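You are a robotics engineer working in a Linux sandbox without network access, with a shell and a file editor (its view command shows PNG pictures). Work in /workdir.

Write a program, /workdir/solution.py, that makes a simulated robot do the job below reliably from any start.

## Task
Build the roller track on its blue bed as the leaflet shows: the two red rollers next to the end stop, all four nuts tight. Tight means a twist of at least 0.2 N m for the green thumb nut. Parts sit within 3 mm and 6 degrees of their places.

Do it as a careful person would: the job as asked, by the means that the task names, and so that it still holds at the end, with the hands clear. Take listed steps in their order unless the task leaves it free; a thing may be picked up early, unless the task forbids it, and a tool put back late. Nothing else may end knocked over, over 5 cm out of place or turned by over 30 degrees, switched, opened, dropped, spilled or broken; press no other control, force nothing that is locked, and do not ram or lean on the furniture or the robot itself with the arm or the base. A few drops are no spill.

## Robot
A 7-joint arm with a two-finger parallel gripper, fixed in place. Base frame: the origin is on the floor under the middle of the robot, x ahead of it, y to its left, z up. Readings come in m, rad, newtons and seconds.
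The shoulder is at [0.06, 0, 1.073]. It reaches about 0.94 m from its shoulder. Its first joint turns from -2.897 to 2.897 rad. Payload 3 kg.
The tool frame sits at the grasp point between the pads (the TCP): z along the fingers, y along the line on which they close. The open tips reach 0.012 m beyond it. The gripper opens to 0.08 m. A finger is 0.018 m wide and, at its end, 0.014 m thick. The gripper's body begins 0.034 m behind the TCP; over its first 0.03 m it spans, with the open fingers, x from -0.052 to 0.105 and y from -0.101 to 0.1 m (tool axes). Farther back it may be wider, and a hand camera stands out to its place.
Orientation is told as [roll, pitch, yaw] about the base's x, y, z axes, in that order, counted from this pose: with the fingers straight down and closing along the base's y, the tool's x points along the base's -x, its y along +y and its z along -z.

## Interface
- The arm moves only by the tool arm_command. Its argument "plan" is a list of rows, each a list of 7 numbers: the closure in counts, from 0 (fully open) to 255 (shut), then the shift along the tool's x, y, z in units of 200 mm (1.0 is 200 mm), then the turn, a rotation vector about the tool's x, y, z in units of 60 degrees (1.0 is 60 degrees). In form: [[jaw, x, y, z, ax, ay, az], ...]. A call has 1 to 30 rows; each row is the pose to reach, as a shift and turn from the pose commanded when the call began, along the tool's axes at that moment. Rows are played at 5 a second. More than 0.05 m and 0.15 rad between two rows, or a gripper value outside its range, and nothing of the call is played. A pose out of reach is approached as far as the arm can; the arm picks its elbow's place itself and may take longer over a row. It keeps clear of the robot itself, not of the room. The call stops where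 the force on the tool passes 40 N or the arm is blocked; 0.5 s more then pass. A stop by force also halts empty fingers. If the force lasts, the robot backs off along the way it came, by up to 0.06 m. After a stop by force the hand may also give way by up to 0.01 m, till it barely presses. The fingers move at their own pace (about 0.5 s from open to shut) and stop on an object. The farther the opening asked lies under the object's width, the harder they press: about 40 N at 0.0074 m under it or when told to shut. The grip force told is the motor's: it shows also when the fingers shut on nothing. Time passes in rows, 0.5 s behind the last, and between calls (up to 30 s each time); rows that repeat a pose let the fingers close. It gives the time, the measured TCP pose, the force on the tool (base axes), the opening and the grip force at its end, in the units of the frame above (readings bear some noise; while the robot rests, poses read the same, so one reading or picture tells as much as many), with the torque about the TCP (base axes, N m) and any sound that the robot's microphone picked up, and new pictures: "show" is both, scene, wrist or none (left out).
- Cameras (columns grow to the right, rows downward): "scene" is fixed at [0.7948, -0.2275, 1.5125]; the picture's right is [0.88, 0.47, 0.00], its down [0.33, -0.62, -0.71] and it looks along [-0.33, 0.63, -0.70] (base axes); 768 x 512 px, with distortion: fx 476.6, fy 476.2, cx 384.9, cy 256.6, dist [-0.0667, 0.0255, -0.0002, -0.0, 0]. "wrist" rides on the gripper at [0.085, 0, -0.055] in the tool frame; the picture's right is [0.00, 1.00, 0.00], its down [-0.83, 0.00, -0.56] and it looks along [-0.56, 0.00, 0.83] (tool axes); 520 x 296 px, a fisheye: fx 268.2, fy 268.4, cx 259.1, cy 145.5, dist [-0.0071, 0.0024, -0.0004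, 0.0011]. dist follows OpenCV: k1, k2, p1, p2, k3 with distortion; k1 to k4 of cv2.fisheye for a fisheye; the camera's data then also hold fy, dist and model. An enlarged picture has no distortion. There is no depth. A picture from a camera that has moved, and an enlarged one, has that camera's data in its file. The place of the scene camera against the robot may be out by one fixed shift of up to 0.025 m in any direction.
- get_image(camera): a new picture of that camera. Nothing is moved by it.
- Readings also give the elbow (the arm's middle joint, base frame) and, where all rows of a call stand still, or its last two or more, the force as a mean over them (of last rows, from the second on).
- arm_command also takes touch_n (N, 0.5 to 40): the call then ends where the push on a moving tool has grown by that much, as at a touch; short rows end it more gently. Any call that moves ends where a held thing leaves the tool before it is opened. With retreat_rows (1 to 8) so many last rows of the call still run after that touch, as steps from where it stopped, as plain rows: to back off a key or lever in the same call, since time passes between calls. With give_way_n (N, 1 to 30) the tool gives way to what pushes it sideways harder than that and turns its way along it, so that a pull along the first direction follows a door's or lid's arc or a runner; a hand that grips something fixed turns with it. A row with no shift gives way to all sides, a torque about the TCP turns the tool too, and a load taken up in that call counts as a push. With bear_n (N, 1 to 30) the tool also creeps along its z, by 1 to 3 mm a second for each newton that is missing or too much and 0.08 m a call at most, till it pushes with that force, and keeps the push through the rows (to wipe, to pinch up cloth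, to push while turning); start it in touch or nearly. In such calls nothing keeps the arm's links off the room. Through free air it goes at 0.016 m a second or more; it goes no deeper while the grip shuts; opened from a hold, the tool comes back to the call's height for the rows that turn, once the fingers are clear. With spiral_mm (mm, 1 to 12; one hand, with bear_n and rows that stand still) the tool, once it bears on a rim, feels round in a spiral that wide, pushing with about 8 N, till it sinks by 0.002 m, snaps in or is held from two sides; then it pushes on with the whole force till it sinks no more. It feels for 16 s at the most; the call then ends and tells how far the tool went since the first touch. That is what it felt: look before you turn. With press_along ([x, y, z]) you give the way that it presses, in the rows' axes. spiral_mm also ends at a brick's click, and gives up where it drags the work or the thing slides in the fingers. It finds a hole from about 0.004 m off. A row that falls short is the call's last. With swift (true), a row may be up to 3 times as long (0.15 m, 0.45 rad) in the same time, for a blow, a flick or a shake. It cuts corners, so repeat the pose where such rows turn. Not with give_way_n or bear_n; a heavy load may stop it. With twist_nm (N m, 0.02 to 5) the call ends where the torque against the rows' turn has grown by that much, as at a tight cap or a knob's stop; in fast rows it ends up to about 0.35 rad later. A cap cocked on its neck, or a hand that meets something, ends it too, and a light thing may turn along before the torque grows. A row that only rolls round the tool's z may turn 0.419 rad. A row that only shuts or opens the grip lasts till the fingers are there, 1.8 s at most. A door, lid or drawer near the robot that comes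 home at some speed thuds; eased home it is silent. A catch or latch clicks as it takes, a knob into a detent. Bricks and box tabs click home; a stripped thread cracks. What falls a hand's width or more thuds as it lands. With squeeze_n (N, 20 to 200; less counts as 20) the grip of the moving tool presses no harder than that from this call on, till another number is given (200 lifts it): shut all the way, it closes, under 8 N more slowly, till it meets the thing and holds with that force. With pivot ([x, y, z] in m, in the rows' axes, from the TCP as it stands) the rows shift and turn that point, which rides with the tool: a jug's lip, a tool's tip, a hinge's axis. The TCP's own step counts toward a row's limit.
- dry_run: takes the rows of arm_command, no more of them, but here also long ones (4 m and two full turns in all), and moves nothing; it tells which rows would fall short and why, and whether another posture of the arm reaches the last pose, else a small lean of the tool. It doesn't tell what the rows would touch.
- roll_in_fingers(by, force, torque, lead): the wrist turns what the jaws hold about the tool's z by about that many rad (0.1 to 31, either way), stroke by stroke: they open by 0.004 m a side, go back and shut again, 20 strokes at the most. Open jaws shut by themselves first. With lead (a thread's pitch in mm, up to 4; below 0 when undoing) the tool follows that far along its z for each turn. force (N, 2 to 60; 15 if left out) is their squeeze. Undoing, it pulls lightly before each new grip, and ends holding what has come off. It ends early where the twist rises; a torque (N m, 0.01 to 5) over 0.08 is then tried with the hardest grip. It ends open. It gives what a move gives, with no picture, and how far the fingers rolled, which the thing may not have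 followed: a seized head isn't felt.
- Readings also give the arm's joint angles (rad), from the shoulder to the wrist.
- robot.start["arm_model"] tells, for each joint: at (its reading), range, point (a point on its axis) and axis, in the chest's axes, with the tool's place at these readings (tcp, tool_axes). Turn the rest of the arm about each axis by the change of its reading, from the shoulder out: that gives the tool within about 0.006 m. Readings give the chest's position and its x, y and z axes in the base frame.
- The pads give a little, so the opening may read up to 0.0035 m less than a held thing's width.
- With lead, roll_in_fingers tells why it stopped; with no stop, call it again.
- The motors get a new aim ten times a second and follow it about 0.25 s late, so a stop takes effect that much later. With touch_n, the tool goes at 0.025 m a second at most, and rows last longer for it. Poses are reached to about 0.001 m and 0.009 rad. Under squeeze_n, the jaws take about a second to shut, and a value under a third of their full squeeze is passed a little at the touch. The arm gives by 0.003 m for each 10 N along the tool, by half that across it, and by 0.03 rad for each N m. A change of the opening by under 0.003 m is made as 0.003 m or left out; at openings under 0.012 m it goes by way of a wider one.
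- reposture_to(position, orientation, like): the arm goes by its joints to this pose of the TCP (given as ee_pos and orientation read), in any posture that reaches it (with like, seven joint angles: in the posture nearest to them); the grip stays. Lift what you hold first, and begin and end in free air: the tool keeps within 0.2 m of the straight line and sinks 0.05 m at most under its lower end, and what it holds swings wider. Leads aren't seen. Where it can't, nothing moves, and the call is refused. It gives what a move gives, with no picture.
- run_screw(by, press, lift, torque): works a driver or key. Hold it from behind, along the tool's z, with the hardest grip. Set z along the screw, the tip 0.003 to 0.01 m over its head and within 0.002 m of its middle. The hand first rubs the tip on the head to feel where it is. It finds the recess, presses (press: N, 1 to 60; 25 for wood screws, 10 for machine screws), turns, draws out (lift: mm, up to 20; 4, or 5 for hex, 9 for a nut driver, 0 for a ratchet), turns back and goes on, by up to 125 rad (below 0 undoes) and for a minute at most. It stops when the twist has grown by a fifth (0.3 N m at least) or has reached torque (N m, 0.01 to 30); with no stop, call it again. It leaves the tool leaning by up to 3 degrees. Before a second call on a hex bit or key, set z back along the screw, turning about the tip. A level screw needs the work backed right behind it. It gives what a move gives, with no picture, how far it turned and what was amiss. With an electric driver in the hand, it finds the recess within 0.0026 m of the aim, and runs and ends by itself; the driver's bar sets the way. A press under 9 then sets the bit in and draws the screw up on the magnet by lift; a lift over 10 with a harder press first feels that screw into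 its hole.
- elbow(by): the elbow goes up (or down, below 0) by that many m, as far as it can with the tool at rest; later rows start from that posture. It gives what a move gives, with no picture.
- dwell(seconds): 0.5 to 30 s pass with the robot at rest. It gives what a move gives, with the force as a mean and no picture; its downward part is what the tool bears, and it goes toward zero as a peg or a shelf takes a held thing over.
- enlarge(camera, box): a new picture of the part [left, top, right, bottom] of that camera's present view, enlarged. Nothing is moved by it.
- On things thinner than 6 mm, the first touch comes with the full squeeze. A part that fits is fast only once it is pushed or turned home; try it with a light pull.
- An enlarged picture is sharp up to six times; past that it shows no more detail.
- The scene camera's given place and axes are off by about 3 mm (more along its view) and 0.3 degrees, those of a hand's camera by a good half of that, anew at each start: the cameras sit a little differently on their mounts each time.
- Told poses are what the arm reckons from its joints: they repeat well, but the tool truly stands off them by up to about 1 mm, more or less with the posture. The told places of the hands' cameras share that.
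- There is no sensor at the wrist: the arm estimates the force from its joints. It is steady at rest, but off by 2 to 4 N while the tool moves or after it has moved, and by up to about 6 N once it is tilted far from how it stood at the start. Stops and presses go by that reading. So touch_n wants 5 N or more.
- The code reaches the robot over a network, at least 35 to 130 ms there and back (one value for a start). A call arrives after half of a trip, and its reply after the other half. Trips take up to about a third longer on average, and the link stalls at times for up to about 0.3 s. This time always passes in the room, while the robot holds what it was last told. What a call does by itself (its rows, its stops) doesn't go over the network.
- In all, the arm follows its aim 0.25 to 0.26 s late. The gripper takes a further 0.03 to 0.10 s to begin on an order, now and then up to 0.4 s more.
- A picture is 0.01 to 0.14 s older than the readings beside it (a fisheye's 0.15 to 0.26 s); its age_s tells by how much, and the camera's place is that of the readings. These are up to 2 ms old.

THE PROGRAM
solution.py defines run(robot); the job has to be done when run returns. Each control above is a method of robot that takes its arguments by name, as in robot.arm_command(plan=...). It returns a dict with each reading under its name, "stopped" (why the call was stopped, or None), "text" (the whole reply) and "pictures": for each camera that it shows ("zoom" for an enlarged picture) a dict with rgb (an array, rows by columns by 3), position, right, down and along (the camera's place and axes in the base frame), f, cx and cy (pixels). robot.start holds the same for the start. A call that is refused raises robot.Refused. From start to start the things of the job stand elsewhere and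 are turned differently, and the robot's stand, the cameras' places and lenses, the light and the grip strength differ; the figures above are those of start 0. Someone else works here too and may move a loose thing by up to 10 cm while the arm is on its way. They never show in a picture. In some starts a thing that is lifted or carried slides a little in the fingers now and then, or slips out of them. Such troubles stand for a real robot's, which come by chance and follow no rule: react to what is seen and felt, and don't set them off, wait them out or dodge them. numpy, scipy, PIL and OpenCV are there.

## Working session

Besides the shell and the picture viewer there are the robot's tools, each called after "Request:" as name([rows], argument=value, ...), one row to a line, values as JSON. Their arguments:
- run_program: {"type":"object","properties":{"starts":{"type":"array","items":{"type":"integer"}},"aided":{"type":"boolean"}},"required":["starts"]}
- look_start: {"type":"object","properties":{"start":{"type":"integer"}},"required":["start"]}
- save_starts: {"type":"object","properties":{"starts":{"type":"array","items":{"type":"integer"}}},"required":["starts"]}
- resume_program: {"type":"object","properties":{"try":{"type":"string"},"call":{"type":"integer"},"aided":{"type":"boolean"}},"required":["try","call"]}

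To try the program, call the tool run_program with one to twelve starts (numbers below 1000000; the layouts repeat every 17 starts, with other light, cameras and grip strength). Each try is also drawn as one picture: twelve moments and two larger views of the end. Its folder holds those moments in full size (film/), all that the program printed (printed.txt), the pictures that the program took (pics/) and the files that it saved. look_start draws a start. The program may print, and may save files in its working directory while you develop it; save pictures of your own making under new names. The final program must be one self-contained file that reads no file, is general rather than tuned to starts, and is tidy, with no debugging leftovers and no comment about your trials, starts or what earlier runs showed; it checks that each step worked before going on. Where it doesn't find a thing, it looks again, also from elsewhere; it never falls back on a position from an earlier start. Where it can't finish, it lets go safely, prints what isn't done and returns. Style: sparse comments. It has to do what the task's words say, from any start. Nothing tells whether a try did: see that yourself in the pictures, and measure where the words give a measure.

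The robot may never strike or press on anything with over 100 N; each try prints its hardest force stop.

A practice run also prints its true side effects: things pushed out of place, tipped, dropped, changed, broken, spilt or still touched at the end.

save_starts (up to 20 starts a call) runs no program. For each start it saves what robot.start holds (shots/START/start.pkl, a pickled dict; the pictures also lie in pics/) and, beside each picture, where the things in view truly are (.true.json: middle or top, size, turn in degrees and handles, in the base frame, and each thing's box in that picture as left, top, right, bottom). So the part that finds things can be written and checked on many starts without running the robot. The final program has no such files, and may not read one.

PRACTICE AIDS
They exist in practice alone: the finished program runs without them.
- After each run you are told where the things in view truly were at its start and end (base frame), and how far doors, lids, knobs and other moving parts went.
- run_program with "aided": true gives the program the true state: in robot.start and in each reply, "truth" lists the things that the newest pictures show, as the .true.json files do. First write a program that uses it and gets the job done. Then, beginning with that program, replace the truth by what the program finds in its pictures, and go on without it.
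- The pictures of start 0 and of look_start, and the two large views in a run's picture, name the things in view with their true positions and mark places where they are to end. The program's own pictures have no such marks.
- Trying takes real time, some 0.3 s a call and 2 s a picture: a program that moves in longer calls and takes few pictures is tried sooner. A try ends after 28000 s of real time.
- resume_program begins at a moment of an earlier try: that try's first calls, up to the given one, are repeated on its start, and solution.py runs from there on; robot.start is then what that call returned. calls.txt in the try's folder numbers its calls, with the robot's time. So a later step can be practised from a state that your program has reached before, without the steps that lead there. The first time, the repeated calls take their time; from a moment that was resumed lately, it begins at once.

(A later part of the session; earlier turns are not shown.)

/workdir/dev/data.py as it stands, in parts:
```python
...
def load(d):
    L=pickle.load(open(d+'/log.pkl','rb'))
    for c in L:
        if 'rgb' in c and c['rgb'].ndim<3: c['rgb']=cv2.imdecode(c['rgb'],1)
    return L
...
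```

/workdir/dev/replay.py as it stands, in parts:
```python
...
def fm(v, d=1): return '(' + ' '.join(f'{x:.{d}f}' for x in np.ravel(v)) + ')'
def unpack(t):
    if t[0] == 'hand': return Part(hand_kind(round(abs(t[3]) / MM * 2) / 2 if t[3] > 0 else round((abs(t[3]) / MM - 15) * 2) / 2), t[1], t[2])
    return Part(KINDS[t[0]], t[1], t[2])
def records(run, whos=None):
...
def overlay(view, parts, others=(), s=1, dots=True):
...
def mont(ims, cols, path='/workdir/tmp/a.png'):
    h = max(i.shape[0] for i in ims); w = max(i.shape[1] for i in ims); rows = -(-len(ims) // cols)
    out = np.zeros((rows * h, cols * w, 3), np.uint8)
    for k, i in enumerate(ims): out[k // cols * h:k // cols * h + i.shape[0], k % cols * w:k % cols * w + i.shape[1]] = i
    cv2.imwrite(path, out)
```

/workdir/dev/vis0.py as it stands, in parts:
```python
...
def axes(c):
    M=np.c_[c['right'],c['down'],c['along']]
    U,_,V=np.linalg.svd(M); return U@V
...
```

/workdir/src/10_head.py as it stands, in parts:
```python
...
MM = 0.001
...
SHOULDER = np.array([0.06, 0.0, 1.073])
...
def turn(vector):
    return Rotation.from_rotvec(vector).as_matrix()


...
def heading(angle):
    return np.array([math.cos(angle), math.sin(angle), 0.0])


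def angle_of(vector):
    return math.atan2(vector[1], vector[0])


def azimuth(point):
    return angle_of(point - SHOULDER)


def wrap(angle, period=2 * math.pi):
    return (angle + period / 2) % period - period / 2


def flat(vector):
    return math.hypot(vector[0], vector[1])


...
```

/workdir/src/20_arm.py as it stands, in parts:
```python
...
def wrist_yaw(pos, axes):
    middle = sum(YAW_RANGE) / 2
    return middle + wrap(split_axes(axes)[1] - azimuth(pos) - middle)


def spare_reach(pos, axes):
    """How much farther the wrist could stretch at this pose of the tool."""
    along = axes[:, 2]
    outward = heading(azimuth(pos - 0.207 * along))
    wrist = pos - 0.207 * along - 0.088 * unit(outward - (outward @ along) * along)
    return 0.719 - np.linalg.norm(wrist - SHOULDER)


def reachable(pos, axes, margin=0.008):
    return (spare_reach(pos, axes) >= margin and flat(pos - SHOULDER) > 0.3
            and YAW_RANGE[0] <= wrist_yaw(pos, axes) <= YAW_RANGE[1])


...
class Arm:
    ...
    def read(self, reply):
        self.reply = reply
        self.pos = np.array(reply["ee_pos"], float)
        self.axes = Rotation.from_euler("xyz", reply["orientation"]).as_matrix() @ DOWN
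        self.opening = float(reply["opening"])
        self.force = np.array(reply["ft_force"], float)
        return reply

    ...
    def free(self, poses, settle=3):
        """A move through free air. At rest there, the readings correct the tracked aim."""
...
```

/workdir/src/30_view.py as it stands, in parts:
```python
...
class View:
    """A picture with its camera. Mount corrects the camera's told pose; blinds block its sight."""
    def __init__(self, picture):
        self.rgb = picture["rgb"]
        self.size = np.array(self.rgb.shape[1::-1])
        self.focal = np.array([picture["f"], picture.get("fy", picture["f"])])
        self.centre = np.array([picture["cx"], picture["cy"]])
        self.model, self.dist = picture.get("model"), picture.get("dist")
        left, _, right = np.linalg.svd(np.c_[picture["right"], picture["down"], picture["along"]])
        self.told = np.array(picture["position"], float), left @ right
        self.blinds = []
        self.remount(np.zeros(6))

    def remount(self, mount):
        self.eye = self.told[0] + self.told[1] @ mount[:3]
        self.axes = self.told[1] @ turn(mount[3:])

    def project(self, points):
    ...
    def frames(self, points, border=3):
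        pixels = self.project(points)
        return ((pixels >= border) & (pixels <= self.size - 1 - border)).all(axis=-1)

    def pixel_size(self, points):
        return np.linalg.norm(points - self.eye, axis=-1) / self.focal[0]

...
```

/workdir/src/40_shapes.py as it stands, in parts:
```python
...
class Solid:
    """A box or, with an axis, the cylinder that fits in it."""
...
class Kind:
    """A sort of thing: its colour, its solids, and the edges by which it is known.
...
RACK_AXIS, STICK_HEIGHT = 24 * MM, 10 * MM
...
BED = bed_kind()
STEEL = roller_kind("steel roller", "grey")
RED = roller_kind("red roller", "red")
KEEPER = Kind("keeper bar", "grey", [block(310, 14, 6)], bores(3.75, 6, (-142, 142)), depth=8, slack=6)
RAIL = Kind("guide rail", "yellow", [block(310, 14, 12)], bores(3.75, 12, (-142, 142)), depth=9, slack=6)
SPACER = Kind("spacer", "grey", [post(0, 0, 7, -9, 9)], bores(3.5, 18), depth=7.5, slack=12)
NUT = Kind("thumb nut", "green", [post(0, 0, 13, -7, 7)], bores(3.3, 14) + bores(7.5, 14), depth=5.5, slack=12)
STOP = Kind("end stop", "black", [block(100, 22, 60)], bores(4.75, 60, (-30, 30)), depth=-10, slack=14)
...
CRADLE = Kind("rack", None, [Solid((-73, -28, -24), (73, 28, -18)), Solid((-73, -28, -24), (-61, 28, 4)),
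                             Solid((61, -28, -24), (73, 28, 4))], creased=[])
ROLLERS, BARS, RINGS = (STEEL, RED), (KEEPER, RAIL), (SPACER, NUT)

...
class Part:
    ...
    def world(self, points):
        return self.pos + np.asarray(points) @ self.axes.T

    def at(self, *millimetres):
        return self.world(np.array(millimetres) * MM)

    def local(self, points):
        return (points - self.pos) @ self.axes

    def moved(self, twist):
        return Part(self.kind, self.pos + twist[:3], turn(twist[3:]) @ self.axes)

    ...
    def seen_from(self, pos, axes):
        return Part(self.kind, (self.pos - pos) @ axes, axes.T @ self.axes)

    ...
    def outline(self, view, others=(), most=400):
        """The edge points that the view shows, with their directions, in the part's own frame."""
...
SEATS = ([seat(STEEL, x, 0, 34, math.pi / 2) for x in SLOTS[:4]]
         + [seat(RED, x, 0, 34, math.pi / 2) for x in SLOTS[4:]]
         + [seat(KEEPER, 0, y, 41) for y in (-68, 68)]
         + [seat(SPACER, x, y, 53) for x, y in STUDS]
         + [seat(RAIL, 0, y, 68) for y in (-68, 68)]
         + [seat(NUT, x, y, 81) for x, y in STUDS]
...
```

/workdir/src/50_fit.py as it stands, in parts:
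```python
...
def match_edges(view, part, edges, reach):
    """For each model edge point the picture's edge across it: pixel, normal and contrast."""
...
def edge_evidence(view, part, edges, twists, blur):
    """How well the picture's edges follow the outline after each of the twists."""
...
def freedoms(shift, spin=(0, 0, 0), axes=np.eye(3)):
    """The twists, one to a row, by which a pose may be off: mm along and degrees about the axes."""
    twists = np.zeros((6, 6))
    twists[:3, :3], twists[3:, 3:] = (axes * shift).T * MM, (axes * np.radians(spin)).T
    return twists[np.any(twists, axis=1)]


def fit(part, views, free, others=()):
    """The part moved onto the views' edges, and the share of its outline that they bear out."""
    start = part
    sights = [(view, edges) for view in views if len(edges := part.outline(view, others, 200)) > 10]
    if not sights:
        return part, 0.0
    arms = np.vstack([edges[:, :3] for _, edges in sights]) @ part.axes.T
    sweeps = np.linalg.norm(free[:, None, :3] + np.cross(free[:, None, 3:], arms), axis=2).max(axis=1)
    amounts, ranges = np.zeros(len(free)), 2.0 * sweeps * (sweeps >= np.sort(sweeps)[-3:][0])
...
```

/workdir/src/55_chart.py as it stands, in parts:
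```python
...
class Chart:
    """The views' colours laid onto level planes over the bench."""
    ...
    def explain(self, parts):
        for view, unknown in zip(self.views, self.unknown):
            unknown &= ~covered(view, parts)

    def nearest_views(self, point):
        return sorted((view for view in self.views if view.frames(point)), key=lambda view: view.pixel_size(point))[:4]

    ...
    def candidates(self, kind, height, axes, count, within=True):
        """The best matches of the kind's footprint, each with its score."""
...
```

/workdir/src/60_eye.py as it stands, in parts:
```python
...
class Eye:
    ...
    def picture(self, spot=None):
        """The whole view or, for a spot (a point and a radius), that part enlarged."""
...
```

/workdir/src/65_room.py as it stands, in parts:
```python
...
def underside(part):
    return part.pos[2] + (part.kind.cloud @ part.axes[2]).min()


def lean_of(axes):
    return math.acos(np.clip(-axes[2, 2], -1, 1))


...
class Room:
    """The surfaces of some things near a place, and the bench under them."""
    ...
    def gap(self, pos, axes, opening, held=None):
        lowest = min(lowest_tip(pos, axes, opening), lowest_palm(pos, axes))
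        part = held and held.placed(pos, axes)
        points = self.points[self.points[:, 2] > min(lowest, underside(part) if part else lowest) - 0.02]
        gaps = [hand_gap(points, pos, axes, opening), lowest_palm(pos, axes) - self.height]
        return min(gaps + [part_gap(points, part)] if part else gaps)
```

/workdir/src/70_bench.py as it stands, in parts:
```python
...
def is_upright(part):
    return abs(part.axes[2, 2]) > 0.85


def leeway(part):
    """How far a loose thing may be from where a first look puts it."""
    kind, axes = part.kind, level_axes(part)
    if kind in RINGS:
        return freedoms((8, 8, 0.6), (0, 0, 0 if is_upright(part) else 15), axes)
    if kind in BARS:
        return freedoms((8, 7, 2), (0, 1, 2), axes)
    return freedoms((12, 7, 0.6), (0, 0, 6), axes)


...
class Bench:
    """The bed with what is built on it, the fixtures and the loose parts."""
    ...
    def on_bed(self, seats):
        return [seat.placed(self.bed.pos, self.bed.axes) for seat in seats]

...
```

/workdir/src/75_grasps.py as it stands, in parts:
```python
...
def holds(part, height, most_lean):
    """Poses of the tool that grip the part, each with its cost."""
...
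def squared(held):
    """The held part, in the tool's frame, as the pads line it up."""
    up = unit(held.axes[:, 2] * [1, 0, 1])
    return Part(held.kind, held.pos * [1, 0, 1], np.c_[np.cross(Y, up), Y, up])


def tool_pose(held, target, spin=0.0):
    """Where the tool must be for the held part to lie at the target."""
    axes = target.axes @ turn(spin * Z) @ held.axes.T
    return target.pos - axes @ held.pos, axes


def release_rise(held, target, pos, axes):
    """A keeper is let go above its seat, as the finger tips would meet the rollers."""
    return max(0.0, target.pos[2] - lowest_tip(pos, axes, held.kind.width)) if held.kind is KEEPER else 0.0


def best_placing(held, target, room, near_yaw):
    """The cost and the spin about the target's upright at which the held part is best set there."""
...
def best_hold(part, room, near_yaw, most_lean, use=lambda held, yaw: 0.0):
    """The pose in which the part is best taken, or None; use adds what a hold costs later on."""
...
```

```bash
cd /workdir
cat >> dev/replay.py <<'EOF'
import json
def layout(k):
    """Bench as surveyed, with the survey views."""
    d = glob.glob(f'/workdir/runs/0[12][90]_start{340 + k}')[0]
    s = pickle.load(open(d + '/bench.pkl', 'rb')); rgb = {}
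    with open(d + '/fits.pkl', 'rb') as f:
        while True:
            try: r = pickle.load(f)
            except Exception: break
            if r[0] == 'rgb': rgb[r[1]] = r[2]
    V = []
    for e in s['views']:
        v = View.__new__(View); v.__dict__.update(e); v.rgb = cv2.imdecode(rgb[e['key']], 1); v.blinds = [unpack(b) for b in e['blinds']]; V.append(v)
    b = Bench(); b.height = s['height']; b.bed = unpack(s['bed']); b.leaflet = unpack(s['leaflet']); b.loose = [unpack(p) for p in s['loose']]
    return b, V
def truths(k):
    T = json.load(open(f'/workdir/shots/{k}/pics/000_scene.true.json')); T = T if isinstance(T, list) else T['things']
    out = []
    for t in T:
        kind = [v for n, v in {'steel': STEEL, 'red': RED, 'keeper': KEEPER, 'rail': RAIL, 'spacer': SPACER, 'stop': STOP, 'nut': NUT, 'bed': BED}.items() if n in t['name']]
        if not kind: continue
        y = math.radians(t['yaw'] + (90 if kind[0] in (STEEL, RED, STOP) else 0)); p = np.array(t['centre'], float)
        if kind[0] is BED: p[2] = .74; p -= .0162 * heading(y)
        out.append(Part(kind[0], p, turn(y * Z)))
    return out
EOF
cat > tmp/t5.py <<'EOF'
exec(open('/workdir/dev/replay.py').read())
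for k in range(17):
    b,V=layout(k); out=[]
    for t in truths(k):
        p=min([p for p in b.loose+[b.bed] if p.kind is t.kind],key=lambda p:flat(p.pos-t.pos))
        e=(p.pos-t.pos)@t.axes*1e3; a=0 if t.kind in RINGS else math.degrees(wrap(angle_of(p.axes[:,0])-angle_of(t.axes[:,0]),math.pi))
        if np.abs(e).max()>2.5 or abs(a)>1.6 or not is_upright(p): out.append(f'{t.kind.name[:3]}{fm(e,0)}{a:.0f}'+'S'*(not is_upright(p)))
    print(k,'h%.1f'%(b.height*1e3),*out)
EOF
python3 tmp/t5.py
```

```text
0 h740.1 ste(0 -4 0)4 ste(1 -10 -0)11 ste(1 -3 0)4 ste(1 -5 0)4
1 h739.8 ste(0 -1 -10)0 ste(2 -6 -0)6
2 h740.8 ste(1 -6 1)5
3 h740.6 ste(1 -4 1)4 ste(2 -5 1)5 ste(2 -4 1)5
4 h740.2 ste(-0 -9 0)-4 ste(1 -6 0)5 ste(0 -5 0)4
5 h740.0 ste(0 -7 -0)-6 ste(-1 -6 -0)6
6 h740.1 ste(-1 -11 0)-4 ste(1 -7 0)5 ste(1 -5 0)3 ste(1 -6 0)3
7 h740.9 ste(1 5 1)-6
8 h740.1 ste(1 -6 0)5 ste(2 -5 0)5 ste(1 -10 0)1 ste(1 -4 0)4
9 h740.1 ste(2 -7 0)1 ste(0 -5 0)5
10 h739.9 ste(3 -1 -0)-0 ste(3 -5 -0)5 ste(3 -0 -0)1 red(4 -1 -0)-0 red(4 -1 -0)0 gui(3 -2 -0)0S spa(3 -1 -0)0 spa(2 3 -0)0 spa(-0 4 -0)0 end(-3 -1 -1)-1
11 h740.4 ste(3 -12 0)9 ste(0 -5 0)6
12 h740.1 ste(0 -6 0)-5 ste(2 -5 0)7
13 h740.2 ste(6 -11 0)6 gui(1 -2 3)-1
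14 h740.3 ste(3 -10 0)8 ste(1 -5 0)5 ste(-0 -11 0)-1
15 h739.6 ste(0 -6 -1)6
16 h740.4 ste(-0 -1 -10)1 gui(-2 2 1)2
```

```bash
cd /workdir; cat > tmp/t6.py <<'EOF'
exec(open('/workdir/dev/replay.py').read())
ims=[]
for k in (14,0,13):
    b,V=layout(k); T=truths(k)
    ch=Chart(V,SHOULDER*[1,1,0]+.5*heading(azimuth(b.bed.pos))+b.height*Z,.62)
    ch.explain([b.bed,b.leaflet]+[p for p in b.loose if p.kind is not STEEL and p.kind is not SPACER])
    for g,s in ch.candidates(STEEL,RACK_AXIS,np.eye(3),4):
        t=min([t for t in T if t.kind is STEEL],key=lambda t:flat(t.pos-g.pos)); views=ch.nearest_views(g.pos)
        p,q=fit(g,views,leeway(g),[b.bed]); p2,q2=fit(t,views,freedoms((1,1,.6),(0,0,.5),t.axes),[b.bed])
        E=lambda p:fm((p.pos-t.pos)@t.axes*1e3,0)+'%.0f'%math.degrees(wrap(angle_of(p.axes[:,0])-angle_of(t.axes[:,0]),math.pi))
        print(k,'cand %.2f'%s,E(g),'fit %.2f'%q,E(p),'from truth %.2f'%q2,E(p2),len(views))
        if k==14 and abs(((p.pos-t.pos)@t.axes)[1])>.008 and len(ims)<4:
            for v in views[:2]:
                im=overlay(v,[p],s=3); c=(v.project(t.pos)*3).astype(int); c=np.clip(c,230,v.size*3-230); ims.append(im[c[1]-230:c[1]+230,c[0]-230:c[0]+230])
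mont(ims,4)
b,V=layout(10); print(b.bed.at(16.2,0,0),[t.at(16.2,0,0) for t in truths(10) if t.kind is BED])
EOF
python3 tmp/t6.py; grep calibrate runs/020_start350/log.txt
```

```text
14 cand 0.75 (2 -5 0)1 fit 0.69 (1 -1 0)-0 from truth 0.71 (1 -0 -0)-0 4
14 cand 0.72 (4 -5 0)-2 fit 0.64 (-0 -11 0)-1 from truth 0.73 (1 -1 -0)-0 4
14 cand 0.72 (6 -4 0)-2 fit 0.65 (3 -10 0)8 from truth 0.72 (1 -1 -0)-0 3
14 cand 0.68 (2 -6 0)1 fit 0.68 (1 -5 0)5 from truth 0.75 (1 -0 -0)0 4
0 cand 0.81 (2 -5 0)0 fit 0.65 (1 -5 0)4 from truth 0.63 (1 -0 -0)0 4
0 cand 0.78 (4 -6 0)0 fit 0.66 (1 -7 0)7 from truth 0.70 (0 0 -0)0 4
0 cand 0.73 (2 -2 0)0 fit 0.62 (0 -4 0)4 from truth 0.69 (1 -0 -0)-0 4
0 cand 0.70 (2 -2 0)0 fit 0.69 (1 0 0)-0 from truth 0.72 (0 0 -0)-0 4
13 cand 0.77 (3 -4 0)-1 fit 0.76 (1 0 0)-0 from truth 0.77 (1 0 -0)-0 4
13 cand 0.73 (4 -2 0)-1 fit 0.61 (1 -8 0)9 from truth 0.76 (1 -0 -0)-0 4
13 cand 0.72 (4 -2 0)-1 fit 0.71 (7 -7 0)0 from truth 0.77 (0 -0 0)-0 2
13 cand 0.72 (4 -5 0)-1 fit 0.74 (2 0 0)0 from truth 0.74 (1 0 0)0 4
[0.44 0.44 0.74] [array([0.44, 0.44, 0.74])]
[50] calibrate mount(0.1 -0.9 -0.4 -1.4 -0.3 -3.2) point(545.5 126.5 757.9) miss(0.11 0.19 0.09 0.24 0.28 0.13 0.10 0.13 0.46 0.31 0.24 0.27 0.28 0.22)
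```

View /workdir/tmp/a.png

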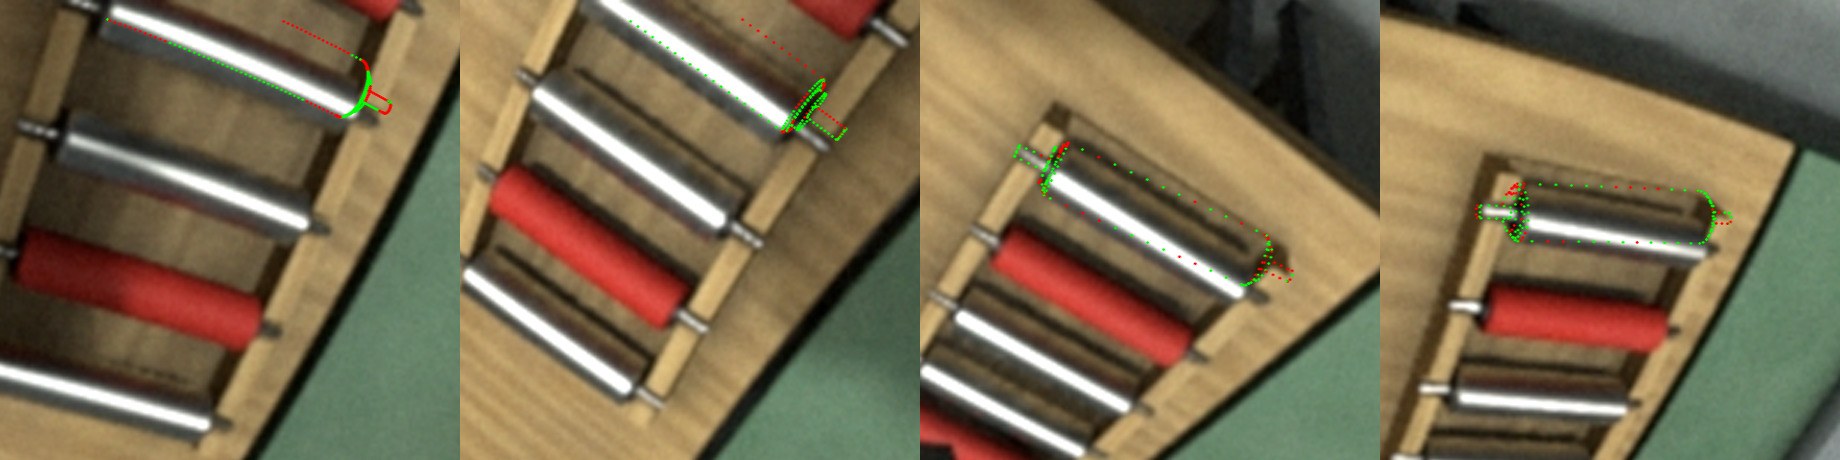

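```bash
cd /workdir; python3 - <<'EOF'
s=open('src/50_fit.py').read()
i=s.index('def fit(part')
s=s[:i]+'''def rough_fits(start, sights, free, finest, count):
    """The likeliest amounts of the freedoms, from grids that get finer and finer."""
    arms = np.vstack([edges[:, :3] for _, edges in sights]) @ start.axes.T
    sweeps = np.linalg.norm(free[:, None, :3] + np.cross(free[:, None, 3:], arms), axis=2).max(axis=1)
    found, ranges = [np.zeros(len(free))], 2.0 * sweeps * (sweeps >= np.sort(sweeps)[-3:][0])
    while ranges.max() > 1.5 * finest:
        step = max(finest, ranges.max() / 6)
        steps = [np.arange(-int(span / step), int(span / step) + 1) * step / max(sweep, 1e-9) for span, sweep in zip(ranges, sweeps)]
        grid, peaks = np.array(list(itertools.product(*steps))), []
        for amounts in found:
            scores = sum(edge_evidence(view, start.moved(amounts @ free), edges, grid @ free, 0.6 * step) for view, edges in sights)
            scores *= 1 - 0.015 * ((grid + amounts) ** 2).sum(axis=1)
            for _ in range(count // len(found)):
                best = grid[scores.argmax()]
                peaks.append(amounts + best)
                scores[(np.abs(grid - best) * sweeps).max(axis=1) < 1.5 * step] = 0
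        found, ranges = peaks, np.minimum(ranges, 1.4 * step)
    return found


def refine(start, amounts, views, free, others, finest):
    for reach in (2.0, 1.2, 0.8, 0.6):
        part, rows, misses, scales, contrasts = start.moved(amounts @ free), [], [], [], []
        for view in views:
            edges = part.outline(view, others)
            if len(edges):
                pixels, normals, contrast = match_edges(view, part, edges, reach * finest)
                points = part.world(edges[:, :3])
                here, size = view.project(points), view.pixel_size(points)
                nudged = view.project(points + 0.01 * (free[:, None, :3] + np.cross(free[:, None, 3:], points - part.pos)))
                rows.append((((nudged - here) * normals).sum(axis=2) * size).T / 0.01)
                misses.append(((pixels - here) * normals).sum(axis=1) * size)
                scales.append(np.maximum(0.2 * MM, 0.7 * size))
                contrasts.append(contrast)
        if not rows:
            return part, 0.0
        rows, misses, scales, contrasts = map(np.concatenate, (rows, misses, scales, contrasts))
        change = np.zeros(len(free))
        for width in (2.0 * reach, 1.5 * reach, max(reach, 1.0)):
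            weights = np.clip(contrasts / 0.3 - 0.15, 0, 1) / (1 + ((misses - rows @ change) / scales / width) ** 2)
            weights *= 0.04 / scales ** 2
            change = np.linalg.solve(rows.T * weights @ rows + np.eye(len(free)), rows.T * weights @ misses - amounts)
        amounts = amounts + change
    return start.moved(amounts @ free), float(np.mean((np.abs(misses - rows @ change) < 2 * scales) & (contrasts > 0.1)))


def best_of(fits):
    return max(fits, key=lambda found: found[1], default=(None, 0.0))


def fit(part, views, free, others=()):
    """The part moved onto the views' edges, and the share of its outline that they bear out."""
    sights = [(view, edges) for view in views if len(edges := part.outline(view, others, 200)) > 10]
    if not sights:
        return part, 0.0
    finest = max(0.8 * MM, 1.2 * min(view.pixel_size(part.world(edges[:, :3])).mean() for view, edges in sights))
    guesses = rough_fits(part, sights, free, finest, 4 if part.kind.colour == "grey" else 1)
    return best_of(refine(part, amounts, [view for view, _ in sights], free, others, finest) for amounts in guesses)
'''
open('src/50_fit.py','w').write(s)
EOF
cat > tmp/t6.py <<'EOF'
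exec(open('/workdir/dev/replay.py').read())
for k in (14,0,13,6,8,11):
    b,V=layout(k); T=truths(k); out=[]
    ch=Chart(V,SHOULDER*[1,1,0]+.5*heading(azimuth(b.bed.pos))+b.height*Z,.62)
    ch.explain([b.bed,b.leaflet]+[p for p in b.loose if p.kind is not STEEL and p.kind is not SPACER])
    for g,s in ch.candidates(STEEL,RACK_AXIS,np.eye(3),4):
        t=min([t for t in T if t.kind is STEEL],key=lambda t:flat(t.pos-g.pos)); views=ch.nearest_views(g.pos)
        E=lambda p:fm((p.pos-t.pos)@t.axes*1e3,0)+'%.0f'%math.degrees(wrap(angle_of(p.axes[:,0])-angle_of(t.axes[:,0]),math.pi))
        t0=time.time(); p,q=fit(g,views,leeway(g),[b.bed]); t1=time.time()-t0; p2,q2=fit(g,views,freedoms((6,5,.6),(0,0,2),g.axes),[b.bed])
        out.append(f'{E(p)}q{q:.2f}|{E(p2)}q{q2:.2f}')
    print(k,*out,'%.1fs'%t1)
b,V=layout(10)
for t in truths(10):
    p=min([p for p in b.loose+[b.bed] if p.kind is t.kind],key=lambda p:flat(p.pos-t.pos)); print(t.kind.name[:3],fm(t.pos*1e3,0),fm((p.pos-t.pos)*1e3),end='; ')
EOF
python3 tmp/t6.py
```

```text
14 (1 -1 0)-0q0.69|(1 -1 0)0q0.70 (0 -11 0)-1q0.66|(1 -2 0)-1q0.71 (3 -8 0)1q0.68|(3 -1 0)-1q0.74 (1 -1 0)0q0.74|(2 -1 0)0q0.74 1.7s
0 (1 -0 0)0q0.65|(1 -4 0)3q0.64 (1 -5 0)6q0.70|(1 0 0)0q0.70 (1 -0 0)-0q0.68|(1 -0 0)-0q0.69 (1 0 0)-0q0.70|(1 0 0)-0q0.69 1.4s
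13 (1 -0 0)0q0.77|(1 0 0)-0q0.76 (1 -0 0)-0q0.76|(1 -0 0)-0q0.77 (7 -7 0)0q0.71|(1 -0 0)-0q0.75 (2 0 0)0q0.74|(2 0 0)0q0.75 1.3s
6 (-1 -11 0)-2q0.70|(0 -1 -0)-1q0.76 (1 -2 0)-0q0.73|(1 -2 0)-1q0.72 (1 -10 -0)-0q0.70|(0 -2 0)-1q0.75 (0 -4 0)4q0.66|(0 -1 0)-0q0.71 1.4s
8 (6 -8 -0)0q0.68|(1 -1 0)-0q0.75 (1 -0 -0)-0q0.72|(1 -0 -0)-0q0.71 (2 -5 0)5q0.68|(2 -0 0)0q0.77 (1 -1 -0)-2q0.71|(1 -0 -0)-0q0.72 1.2s
11 (3 -9 0)1q0.68|(2 -2 1)0q0.77 (0 -0 0)1q0.70|(1 -0 0)1q0.70 (1 -1 0)0q0.73|(1 -1 0)0q0.74 (0 -1 0)1q0.81|(0 -1 0)1q0.81 1.3s
bed (427 449 740) (0.8 -1.9 -1.3); ste (121 538 764) (1.7 -3.2 -0.1); ste (308 747 764) (-1.4 -5.8 -0.3); ste (196 621 764) (1.2 -2.0 -0.3); ste (233 663 764) (1.7 -2.2 -0.3); red (158 580 764) (2.1 -3.5 -0.1); red (270 705 764) (2.1 -3.0 -0.2); kee (238 301 753) (-0.2 -2.4 -0.5); gui (288 349 756) (0.5 -2.6 -0.4); kee (263 325 753) (0.1 -2.4 -0.8); gui (366 353 747) (0.5 -3.1 -0.2); spa (683 56 749) (-1.6 -2.2 -0.1); spa (546 127 749) (-1.5 -2.1 -0.1); spa (549 9 749) (-2.0 -2.5 -0.1); spa (829 184 749) (-2.3 -3.2 -0.1); end (703 3 770) (-2.3 -2.3 -0.5); 
```

```bash
cd /workdir; cat > tmp/t3.py <<'EOF'
exec(open('/workdir/dev/replay.py').read())
for k in range(17):
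  run=glob.glob(f'/workdir/runs/0[12][90]_start{340+k}')[0].split('/')[-1]
  R=list(records(run,('calib',)))
  ring=R[0]['part']; top=ring.at(0,0,ring.kind.half[2]/MM)
  S=[(r['views'][0], r['views'][0].project(r['res'].pos+top-ring.pos)) for r in R if r['q']>.65]
  hands=[v.blinds[0] for v,_ in S]; place=((S[0][0].told[0]-hands[0].pos)@hands[0].axes, hands[0].axes.T@S[0][0].told[1])
  out=[]
  for use in (0,1):
    def misses(x):
        for (v,_),h in zip(S,hands):
            ax=turn(use*turn(azimuth(h.pos)*Z)@[x[9]*MM,x[10]*MM,0])@h.axes
            v.told=h.pos+ax@place[0],ax@place[1]; v.remount(x[:6]*MM)
        p=top+x[6:9]*MM
        return np.array([(v.project(p)-px)*v.pixel_size(p) for v,px in S])/MM
    x=least_squares(lambda x:np.r_[misses(x).ravel()/.15,x[:6]/4,x[9:]/4],np.zeros(11),loss='soft_l1',f_scale=2.).x
    out.append(f'{fm(x[:6])} h{(top[2]*1e3+x[8]-2e3*ring.kind.half[2]):.1f} rms{np.sqrt((misses(x)**2).sum(1).mean()):.2f}'+(' tilt'+fm(x[9:]) if use else ''))
  b,V=layout(k); E=[]
  for t in truths(k):
    if t.kind in (STEEL,BED): continue
    p=min([p for p in b.loose if p.kind is t.kind],key=lambda p:flat(p.pos-t.pos)); E.append((p.pos-t.pos)@turn(azimuth(t.pos)*Z)*1e3)
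  print(k,len(S),*out,'survey err',fm(np.median(E,0)[:2]))
EOF
python3 tmp/t3.py
```

```text
0 14 (1.5 -1.4 0.4 -4.5 -0.9 -2.3) h740.1 rms0.15 (1.5 -1.4 0.5 -4.4 -0.8 -2.5) h740.1 rms0.14 tilt(0.3 1.4) survey err (-0.5 -0.7)
1 14 (-1.5 -2.4 0.0 0.7 0.8 -0.9) h739.8 rms0.21 (-1.5 -2.3 -0.0 0.8 0.7 -0.9) h739.8 rms0.20 tilt(-0.1 -1.3) survey err (-1.4 -0.9)
2 14 (-2.5 1.5 0.1 -1.0 -0.6 0.6) h740.8 rms0.22 (-2.5 1.5 0.1 -1.1 -1.3 1.5) h740.9 rms0.20 tilt(-1.9 -0.5) survey err (-0.5 0.4)
3 14 (-0.3 -1.5 -0.2 0.2 4.3 -1.6) h740.6 rms0.21 (-0.2 -1.4 -0.4 0.1 4.2 -1.2) h740.7 rms0.18 tilt(-0.5 -2.4) survey err (-0.8 -0.8)
4 14 (0.5 0.6 -0.5 -0.6 -1.2 -1.4) h740.2 rms0.13 (0.4 0.6 -0.5 -0.6 -1.0 -1.7) h740.2 rms0.12 tilt(0.5 0.2) survey err (-1.5 -1.0)
5 14 (2.7 -0.5 -0.4 -1.9 0.8 -1.6) h740.0 rms0.17 (2.7 -0.5 -0.5 -2.0 0.6 -1.2) h740.1 rms0.15 tilt(-0.8 -1.5) survey err (-1.0 -0.2)
6 14 (1.9 1.4 -4.3 -3.0 0.0 2.2) h740.1 rms0.16 (1.9 1.4 -4.4 -3.1 -0.2 2.5) h740.2 rms0.15 tilt(-0.6 -0.6) survey err (-1.6 -0.0)
7 14 (0.5 -1.2 0.1 -0.8 5.8 1.9) h740.9 rms0.22 (0.6 -1.1 -0.1 -0.8 5.1 3.1) h741.0 rms0.16 tilt(-2.5 -2.3) survey err (-0.7 0.7)
8 14 (-0.1 0.3 -1.1 -0.1 -1.1 -1.4) h740.1 rms0.19 (-0.1 0.3 -1.3 -0.3 -1.1 -1.4) h740.1 rms0.18 tilt(-0.1 -1.6) survey err (-1.2 -1.0)
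9 14 (-1.4 1.1 -1.0 0.3 -3.3 2.3) h740.1 rms0.20 (-1.3 1.1 -1.0 0.2 -3.5 2.7) h740.1 rms0.19 tilt(-0.7 0.3) survey err (0.0 -0.8)
10 14 (0.1 -0.9 -0.4 -1.4 -0.3 -3.2) h739.9 rms0.24 (0.1 -0.9 -0.5 -1.5 -0.4 -3.1) h739.9 rms0.22 tilt(-0.2 -2.1) survey err (-2.1 -2.3)
11 14 (0.7 -1.2 0.6 -1.0 2.1 -3.6) h740.4 rms0.17 (0.7 -1.2 0.6 -1.0 2.0 -3.4) h740.4 rms0.17 tilt(-0.4 0.2) survey err (-0.6 -1.0)
12 14 (1.3 0.7 0.5 0.9 -0.4 0.6) h740.1 rms0.21 (1.3 0.7 0.5 0.9 -0.7 1.4) h740.1 rms0.20 tilt(-1.4 0.8) survey err (-0.3 -1.4)
13 14 (1.7 0.5 0.7 -2.0 -5.2 1.9) h740.2 rms0.20 (1.8 0.4 0.7 -2.1 -5.5 2.2) h740.2 rms0.20 tilt(-0.7 0.3) survey err (-0.6 -0.7)
14 14 (1.2 -1.4 0.7 -1.3 -2.7 1.4) h740.3 rms0.15 (1.1 -1.4 0.7 -1.2 -2.3 0.7) h740.3 rms0.14 tilt(1.5 0.1) survey err (-1.8 -0.9)
15 14 (0.4 0.2 2.9 1.5 2.1 -3.4) h739.6 rms0.24 (0.5 0.3 2.8 1.7 1.2 -1.9) h739.7 rms0.17 tilt(-3.0 -2.5) survey err (-1.2 -0.3)
16 14 (-1.5 0.9 0.8 -0.2 -1.6 1.0) h740.4 rms0.14 (-1.5 0.9 0.8 -0.3 -1.7 1.1) h740.5 rms0.14 tilt(-0.2 -0.7) survey err (-0.8 -0.5)
```

```bash
cd /workdir; cat > tmp/t7.py <<'EOF'
exec(open('/workdir/dev/replay.py').read())
for k in (1,4,7,10,12,14):
  b,V=layout(k); out=[]
  for off in (0,-.5,.5):
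    E=[];Q=[]
    for v in V: v.centre=v.centre+off
    for t in truths(k):
        if t.kind not in (RED,SPACER,STOP): continue
        views=sorted((v for v in V if v.frames(t.pos)),key=lambda v:v.pixel_size(t.pos))[:4]
        p,q=fit(t,views,freedoms((2,2,0)),[b.bed]); E.append((p.pos-t.pos)@turn(azimuth(t.pos)*Z)*1e3); Q.append(q)
    for v in V: v.centre=v.centre-off
    out.append(f'{off}: {fm(np.median(E,0)[:2])} q{np.mean(Q):.3f}')
  print(k,*out)
EOF
python3 tmp/t7.py; cat runs/020_start350/pics/*zoom.json 2>/dev/null | head -c 700; ls runs/020_start350/pics | head -5; grep -a "enlarge" runs/020_start350/calls.txt | head -2
```

```text
1 0: (-0.8 -0.9) q0.844 -0.5: (-0.1 -0.2) q0.847 0.5: (-1.6 -1.6) q0.850
4 0: (-0.7 -1.0) q0.858 -0.5: (0.2 -0.3) q0.854 0.5: (-1.4 -1.8) q0.858
7 0: (-0.2 0.5) q0.862 -0.5: (0.7 1.2) q0.870 0.5: (-0.8 -0.3) q0.866
10 0: (-2.0 -2.2) q0.865 -0.5: (-1.3 -1.5) q0.873 0.5: (-2.9 -2.9) q0.864
12 0: (-0.2 -1.3) q0.871 -0.5: (0.5 -0.6) q0.872 0.5: (-0.9 -2.0) q0.866
14 0: (-1.2 -0.8) q0.834 -0.5: (-0.4 -0.2) q0.827 0.5: (-2.2 -1.5) q0.840
{"position": [0.5258, 0.2072, 0.9143], "right": [0.9748, 0.2229, 0.0002], "down": [0.1847, -0.8083, 0.5591], "along": [0.1248, -0.5449, -0.8291], "f": 1562.1, "cx": 254.1, "cy": 457.0, "age_s": 0.201}{"position": [0.5259, 0.2065, 1.0138], "right": [0.9747, 0.2231, 0.0001], "down": [0.1849, -0.8082, 0.5591], "along": [0.1248, -0.545, -0.8291], "f": 1453.6, "cx": 254.5, "cy": 701.9, "age_s": 0.191}{"position": [0.4629, 0.1028, 0.9143], "right": [-0.2479, 0.9688, -0.0005], "down": [0.8029, 0.2058, 0.5595], "along": [0.5421, 0.1383, -0.8288], "f": 1562.1, "cx": 254.1, "cy": 463.1, "age_s": 0.192}{"position": [0.4625, 0.1027, 1.0132], "right": [-0.2478, 0.9688, -0.0], "down": [0.8006, 0.2048, 0.5000_scene.json
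000_scene.png
000_wrist.json
000_wrist.png
001_wrist.json
24 59.5 s enlarge
26 61.9 s enlarge
```

```bash
cd /workdir; cat > tmp/t8.py <<'EOF'
exec(open('/workdir/dev/replay.py').read())
for run in ('018_start7','018_start9','018_start15'):
  D=[]
  for r in records(run,('locate',)):
    w=r['views'][-1]
    for z in r['views'][:-1]:
        u,v=np.meshgrid(np.arange(520),np.arange(520))
        rays=np.dstack([(u-z.centre[0])/z.focal[0],(v-z.centre[1])/z.focal[1],np.ones(u.shape)])@w.axes.T
        px=w.project(w.eye+rays); s=np.linalg.norm(px[260,261]-px[260,260]); sy=np.linalg.norm(px[261,260]-px[260,260])
        a=cv2.remap(w.rgb.mean(2).astype(np.float32),px.astype(np.float32),None,cv2.INTER_CUBIC); b=cv2.GaussianBlur(z.rgb.mean(2).astype(np.float32),(0,0),.8/s)
        M=np.eye(2,3,dtype=np.float32)
        try: cv2.findTransformECC(b,a,M,cv2.MOTION_TRANSLATION)
        except Exception: continue
        D.append([M[0,2]*s,M[1,2]*sy])
  print(run,len(D),np.median(D,0),np.std(D,0))
EOF
python3 tmp/t8.py
```

```text
018_start7 17 [-0.44 -0.28] [0.62 1.22]
018_start9 3 [-0.28 -0.27] [0.43 0.78]
018_start15 6 [-0.41  0.83] [0.65 3.38]
```

```bash
cd /workdir; python3 - <<'EOF'
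def sub(path, old, new):
    s=open(path).read(); assert s.count(old)==1, (path, old, s.count(old)); open(path,'w').write(s.replace(old,new))
sub('src/30_view.py','np.array([picture["cx"], picture["cy"]])','np.array([picture["cx"], picture["cy"]]) - 0.5')
sub('src/70_bench.py','return freedoms((12, 7, 0.6), (0, 0, 6), axes)','return freedoms((6, 5, 0.6), (0, 0, 2), axes)')
sub('src/40_shapes.py','''ROLLERS, BARS''','''STICKS = Kind("sticks", None, [Solid((side * 75, -26, -10), (side * 95, 26, 0)) for side in (-1, 1)], creased=[])
ROLLERS, BARS''')
EOF
cat > tmp/t9.py <<'EOF'
exec(open('/workdir/dev/replay.py').read())
def hold_for(b,part,target,yaw,*wo):
    room, there = b.room(part.pos, part,*wo), b.room(target.pos, part,*wo)
    return best_hold(part, room, yaw, math.radians(48), lambda held, yaw: best_placing(held, target, there, yaw)[0])
for k in map(int,sys.argv[1:]):
    b,V=layout(k); t0=time.time()
    T=truths(k)
    for p in b.loose:
        if p.kind is STEEL:
            t=min([t for t in T if t.kind is STEEL],key=lambda t:flat(t.pos-p.pos)); p.pos,p.axes=t.pos,t.axes
        if p.kind in ROLLERS: b.cradles.append(Part(CRADLE,p.pos,p.axes))
        if p.kind in BARS and underside(p)-b.height>.007: b.cradles.append(Part(STICKS,p.pos-p.kind.half[2]*Z,p.axes))
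    out=[]
    for seat in SEATS:
        [target]=b.on_bed([seat]); parts=sorted((p for p in b.loose if p.kind is seat.kind),key=lambda p:flat(p.pos-SHOULDER))
        tag=''
        for part in parts:
            if h:=hold_for(b,part,target,1.): break
        else:
            part=parts[0]; tag='BLOCKED'
            for o in sorted(b.loose,key=lambda o:flat(o.pos-part.pos))[1:4]:
                if h:=hold_for(b,part,target,1.,o): tag='by-'+o.kind.name[:3]; b.loose.remove(o); o.pos=o.pos+[0,0,-.5]; b.loose.append(o) if o.kind is not RED else b.loose.append(Part(RED,b.cradles[2].pos,b.cradles[2].axes)); break
        if h:
            room=b.room(part.pos,part); g=room.gap(*h,part.kind.width+part.kind.slack); held=squared(part.seen_from(*h)); c,spin=best_placing(held,target,b.room(target.pos,part),1.); pp=tool_pose(held,target,spin)
            g2=b.room(target.pos,part).gap(pp[0]+release_rise(held,target,*pp)*Z,pp[1],part.kind.width+.002)
            l=math.degrees(lean_of(h[1]))
            if l>1 or g<.003 or g2<.002 or tag: out.append(f'{seat.kind.name[:3]}:{tag}L{l:.0f}g{g*1e3:.0f}/{g2*1e3:.0f}')
        else: out.append(f'{seat.kind.name[:3]}:{tag}'+fm(b.bed.local(part.pos)[:2]*1e3,0))
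        b.loose.remove(part); b.built.append(seat)
    print(k,*out,'%.0fs'%(time.time()-t0),flush=True)
EOF
(python3 tmp/t9.py 0 1 2 3 4 5 6 7 8 > tmp/o1 2>&1 &) ; python3 tmp/t9.py 9 10 11 12 13 14 15 16; sleep 20; cat tmp/o1
```

```text
9 ste:L13g2/2 kee:L10g3/2 kee:L0g3/1 spa:L10g12/1 spa:L0g20/1 spa:L0g48/1 spa:L0g12/1 gui:BLOCKED(19 -139) thu:L10g17/7 31s
10 kee:L10g3/2 kee:L0g3/1 spa:L0g28/1 spa:L0g22/1 spa:L10g12/2 spa:L10g40/2 gui:BLOCKED(27 -112) 33s
11 ste:L10g7/2 kee:L10g3/2 kee:L0g3/1 spa:L0g20/2 spa:L10g26/2 spa:L30g28/2 spa:by-thuL0g8/2 gui:BLOCKED(80 -146) thu:L10g36/100 23s
12 ste:BLOCKED(-294 215) red:L10g6/3 kee:L10g4/2 kee:L10g2/2 spa:L0g14/1 spa:L0g26/1 spa:L10g11/2 spa:L0g16/1 gui:BLOCKED(11 -137) thu:L10g15/4 32s
13 ste:L10g7/2 kee:L10g3/2 kee:L0g3/1 spa:L0g26/2 spa:L0g24/2 spa:L0g17/2 spa:L10g30/2 gui:L2g4/12 thu:L20g8/7 37s
14 kee:L10g3/2 kee:L0g3/1 spa:L0g16/2 spa:L0g30/1 spa:L0g20/1 spa:L20g22/2 gui:BLOCKED(6 -123) thu:L10g24/7 28s
15 ste:by-redL15g1/2 red:by-keeL30g8/5 kee:L10g21/2 kee:BLOCKED(40 -196) spa:L0g34/1 spa:L0g28/2 spa:L0g11/2 spa:L0g33/2 gui:BLOCKED(50 -127) 65s
16 ste:BLOCKED(-287 93) red:L10g7/2 kee:L10g3/2 kee:L0g3/1 spa:L0g30/1 spa:L10g14/2 spa:L0g21/2 spa:L0g13/2 gui:BLOCKED(88 -151) 30s
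0 ste:BLOCKED(-326 56) red:L13g3/2 kee:L10g3/2 kee:L0g3/1 spa:L0g11/2 spa:L10g17/2 spa:L0g19/2 spa:L30g11/2 gui:BLOCKED(37 -139) thu:L10g10/7 26s
1 ste:by-redL15g1/3 red:by-keeL30g8/5 kee:L10g21/2 kee:BLOCKED(-4 -183) spa:L0g10/1 spa:L0g13/1 spa:L0g47/2 spa:L10g28/2 gui:BLOCKED(-2 -113) 50s
2 ste:L8g3/3 kee:L10g3/2 kee:L0g3/1 spa:L0g24/2 spa:L10g13/2 spa:L10g23/2 spa:L20g11/2 gui:BLOCKED(1 -119) thu:L10g15/7 thu:L20g13/7 23s
3 ste:BLOCKED(-328 155) red:L13g3/2 kee:L10g3/2 kee:L0g3/1 spa:L0g18/1 spa:L0g30/2 spa:L0g11/2 spa:L0g13/2 gui:L30g2/14 31s
4 ste:BLOCKED(-288 -22) red:L8g4/2 kee:L10g3/2 kee:L10g2/2 spa:L0g30/2 spa:L20g19/1 spa:L0g47/2 spa:by-endL30g28/2 gui:BLOCKED(64 -140) thu:L20g24/2 thu:L10g27/7 thu:L30g25/7 end:L10g45/100 27s
5 ste:BLOCKED(-305 118) red:L10g6/2 kee:L10g3/2 kee:L0g3/1 spa:L0g28/1 spa:L0g29/1 spa:L0g8/1 spa:L0g47/2 gui:L30g4/14 thu:L30g24/7 thu:BLOCKED(104 125) 37s
6 ste:BLOCKED(-315 80) red:L8g4/2 kee:L10g3/2 kee:L0g4/1 spa:L0g22/2 spa:L10g22/2 spa:L0g16/2 spa:L10g27/2 gui:BLOCKED(-5 -122) thu:L10g14/7 thu:L20g16/7 thu:L20g17/7 29s
7 ste:L10g6/2 kee:L10g3/2 kee:L0g3/1 spa:L0g29/1 spa:L0g19/1 spa:L0g10/1 spa:L0g26/1 gui:BLOCKED(-22 -129) thu:L20g24/7 40s
8 kee:L10g3/2 kee:L0g3/1 spa:L0g6/1 spa:L0g12/1 spa:L10g7/2 spa:L0g48/1 gui:BLOCKED(32 -109) thu:L10g14/7 thu:L10g44/7 25s
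```

```bash
cd /workdir; cat > tmp/t10.py <<'EOF'
exec(open('/workdir/dev/replay.py').read())
for k in (12,3,0,4):
    b,V=layout(k); T=truths(k)
    R=sorted([t for t in T if t.kind in ROLLERS],key=lambda t:flat(t.pos-SHOULDER)); part=R[-1]
    b.cradles=[Part(CRADLE,p.pos,p.axes) for p in R]; b.loose=[p for p in b.loose if p.kind not in ROLLERS]+[R[1]]
    rows=[]
    for cost,pos,axes in holds(part,b.height,.85):
        if reachable(pos,axes,.006):
            op=.04; rows.append((cost,math.degrees(lean_of(axes)),wrist_yaw(pos,axes),spare_reach(pos,axes)*1e3,[Room(x,b.height).gap(pos,axes,op)*1e3 for x in (b.cradles,[b.leaflet],[R[1]],[b.bed],[])]))
    print(k,'r%.3f'%flat(part.pos-SHOULDER),len(rows))
    for r in sorted(rows)[:40:5]: print('  ',fm(r[:4]),fm(r[4],0))
b,V=layout(5); b.built=SEATS[:14]
nut=min([p for p in b.loose if p.kind is NUT],key=lambda p:-b.bed.local(p.pos)[1]); print(flat(nut.pos-SHOULDER), b.leaflet.local(nut.pos))
rows=[]
for cost,pos,axes in holds(nut,b.height,.85):
    if reachable(pos,axes,.006): rows.append((cost,math.degrees(lean_of(axes)),wrist_yaw(pos,axes),spare_reach(pos,axes)*1e3,[Room(x,b.height).gap(pos,axes,.038)*1e3 for x in ([b.leaflet],[b.bed],b.on_bed(SEATS[:12]),b.on_bed(SEATS[12:14]))]))
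for r in sorted(rows,key=lambda r:-min(r[4]))[:6]: print('  ',fm(r[:4]),fm(r[4],0))
EOF
python3 tmp/t10.py
```

```text
12 r0.844 119
   (0.6 20.0 1.1 8.1) (-2 16 26 26 26)
   (1.2 27.0 1.1 22.0) (-2 15 15 15 15)
   (1.4 24.0 1.1 20.9) (-2 6 19 19 19)
   (1.5 28.7 1.1 33.8) (-2 4 13 13 13)
   (1.7 18.0 1.1 19.1) (-0 -12 31 31 31)
   (1.8 21.5 1.1 8.1) (2 -10 33 33 33)
   (1.9 22.3 1.1 10.6) (-2 21 23 23 23)
   (2.1 24.8 1.1 14.5) (-1 3 26 26 26)
3 r0.883 17
   (2.2 31.5 1.1 6.8) (-2 9 9 9 9)
   (3.2 35.5 1.2 13.6) (-4 6 6 6 6)
   (4.2 41.4 1.2 12.3) (-8 1 1 1 1)
   (4.9 39.5 1.2 16.1) (-15 5 5 5 5)
0 r0.886 9
   (2.7 31.5 1.3 6.1) (-2 9 9 9 9)
   (4.7 41.4 -1.8 7.7) (-14 1 1 1 1)
4 r0.862 71
   (1.2 27.0 1.1 6.4) (-2 15 15 15 15)
   (1.7 27.0 1.1 10.9) (-2 15 15 15 15)
   (1.9 24.0 1.1 8.9) (-2 19 19 19 19)
   (2.0 28.7 1.2 21.1) (-2 13 13 13 13)
   (2.2 31.5 1.2 26.6) (-2 9 9 9 9)
   (2.5 28.7 1.2 25.2) (-2 13 13 11 13)
   (2.7 31.5 1.1 8.6) (-2 9 9 9 9)
   (2.9 33.1 1.2 27.1) (-2 9 9 1 9)
0.8656468637167901 [ 0.34 -0.04  0.08]
   (2.8 30.0 2.7 9.2) (28 28 28 28)
   (2.8 30.0 3.0 14.2) (28 28 28 28)
   (2.8 30.0 3.3 14.2) (28 28 28 28)
   (6.2 45.0 2.5 15.5) (11 11 11 11)
   (6.2 45.0 2.7 26.7) (11 11 11 11)
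   (6.2 45.0 3.0 30.6) (11 11 11 11)
```

```bash
cd /workdir; cat > tmp/t10.py <<'EOF'
exec(open('/workdir/dev/replay.py').read())
for k,kind,xy in ((5,NUT,(104,125)),(3,RAIL,None),(5,RAIL,None)):
  b,V=layout(k)
  nut=min([p for p in b.loose if p.kind is kind],key=lambda p:flat(b.bed.local(p.pos)[:2]*1e3-xy) if xy else p.pos[2]); print(k,'r',flat(nut.pos-SHOULDER), b.bed.local(nut.pos), b.bed.local(b.leaflet.pos))
  rows=[]
  for cost,pos,axes in holds(nut,b.height,.85):
    if reachable(pos,axes,.004): rows.append((cost,math.degrees(lean_of(axes)),wrist_yaw(pos,axes),spare_reach(pos,axes)*1e3,[Room(x,b.height).gap(pos,axes,kind.width+kind.slack)*1e3 for x in ([b.leaflet],[b.bed],b.on_bed(SEATS[:8]),b.on_bed(SEATS[8:12]),b.on_bed(SEATS[12:14]) if xy else [Part(CRADLE,p.pos,p.axes) for p in b.loose if p.kind in ROLLERS])]))
  for r in sorted(rows,key=lambda r:-min(r[4]))[:4]+sorted(rows,key=lambda r:-min(r[4][:2]))[:2]: print('  ',fm(r[:4]),fm(r[4],0))
EOF
python3 tmp/t10.py
```

```text
5 r 0.8019166711748815 [0.1  0.13 0.01] [0.   0.19 0.  ]
   (0.3 10.0 3.3 28.6) (14 -0 5 -4 -10)
   (0.3 10.0 3.0 28.5) (14 -4 4 1 -11)
   (1.2 20.0 3.3 55.6) (28 -8 -3 -4 -11)
   (0.3 10.0 0.1 28.6) (42 8 -3 12 -13)
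   (0.3 10.0 0.1 28.6) (42 8 -3 12 -13)
   (0.3 10.0 0.4 26.6) (37 5 -1 1 -15)
3 r 0.628672334462423 [-0.21 -0.07  0.01] [0.04 0.16 0.  ]
   (2.8 30.0 -0.6 228.6) (4 4 4 4 4)
   (2.8 30.0 2.5 228.6) (29 10 16 8 1)
   (1.2 20.0 2.5 213.4) (39 4 11 1 6)
   (1.2 20.0 -0.6 213.4) (24 4 11 1 6)
   (6.2 45.0 2.5 240.3) (11 11 11 11 -4)
   (2.8 30.0 2.5 228.6) (29 10 16 8 1)
5 r 0.6290362140859006 [-0.2  -0.08  0.01] [0.   0.19 0.  ]
   (2.8 30.0 2.9 237.8) (29 8 9 4 6)
   (2.8 30.0 -0.3 237.8) (4 4 4 4 4)
   (6.2 45.0 2.9 247.6) (11 11 11 11 -2)
   (1.2 20.0 2.9 220.9) (39 0 5 -4 10)
   (6.2 45.0 2.9 247.6) (11 11 11 11 -2)
   (2.8 30.0 2.9 237.8) (29 8 9 4 6)
```

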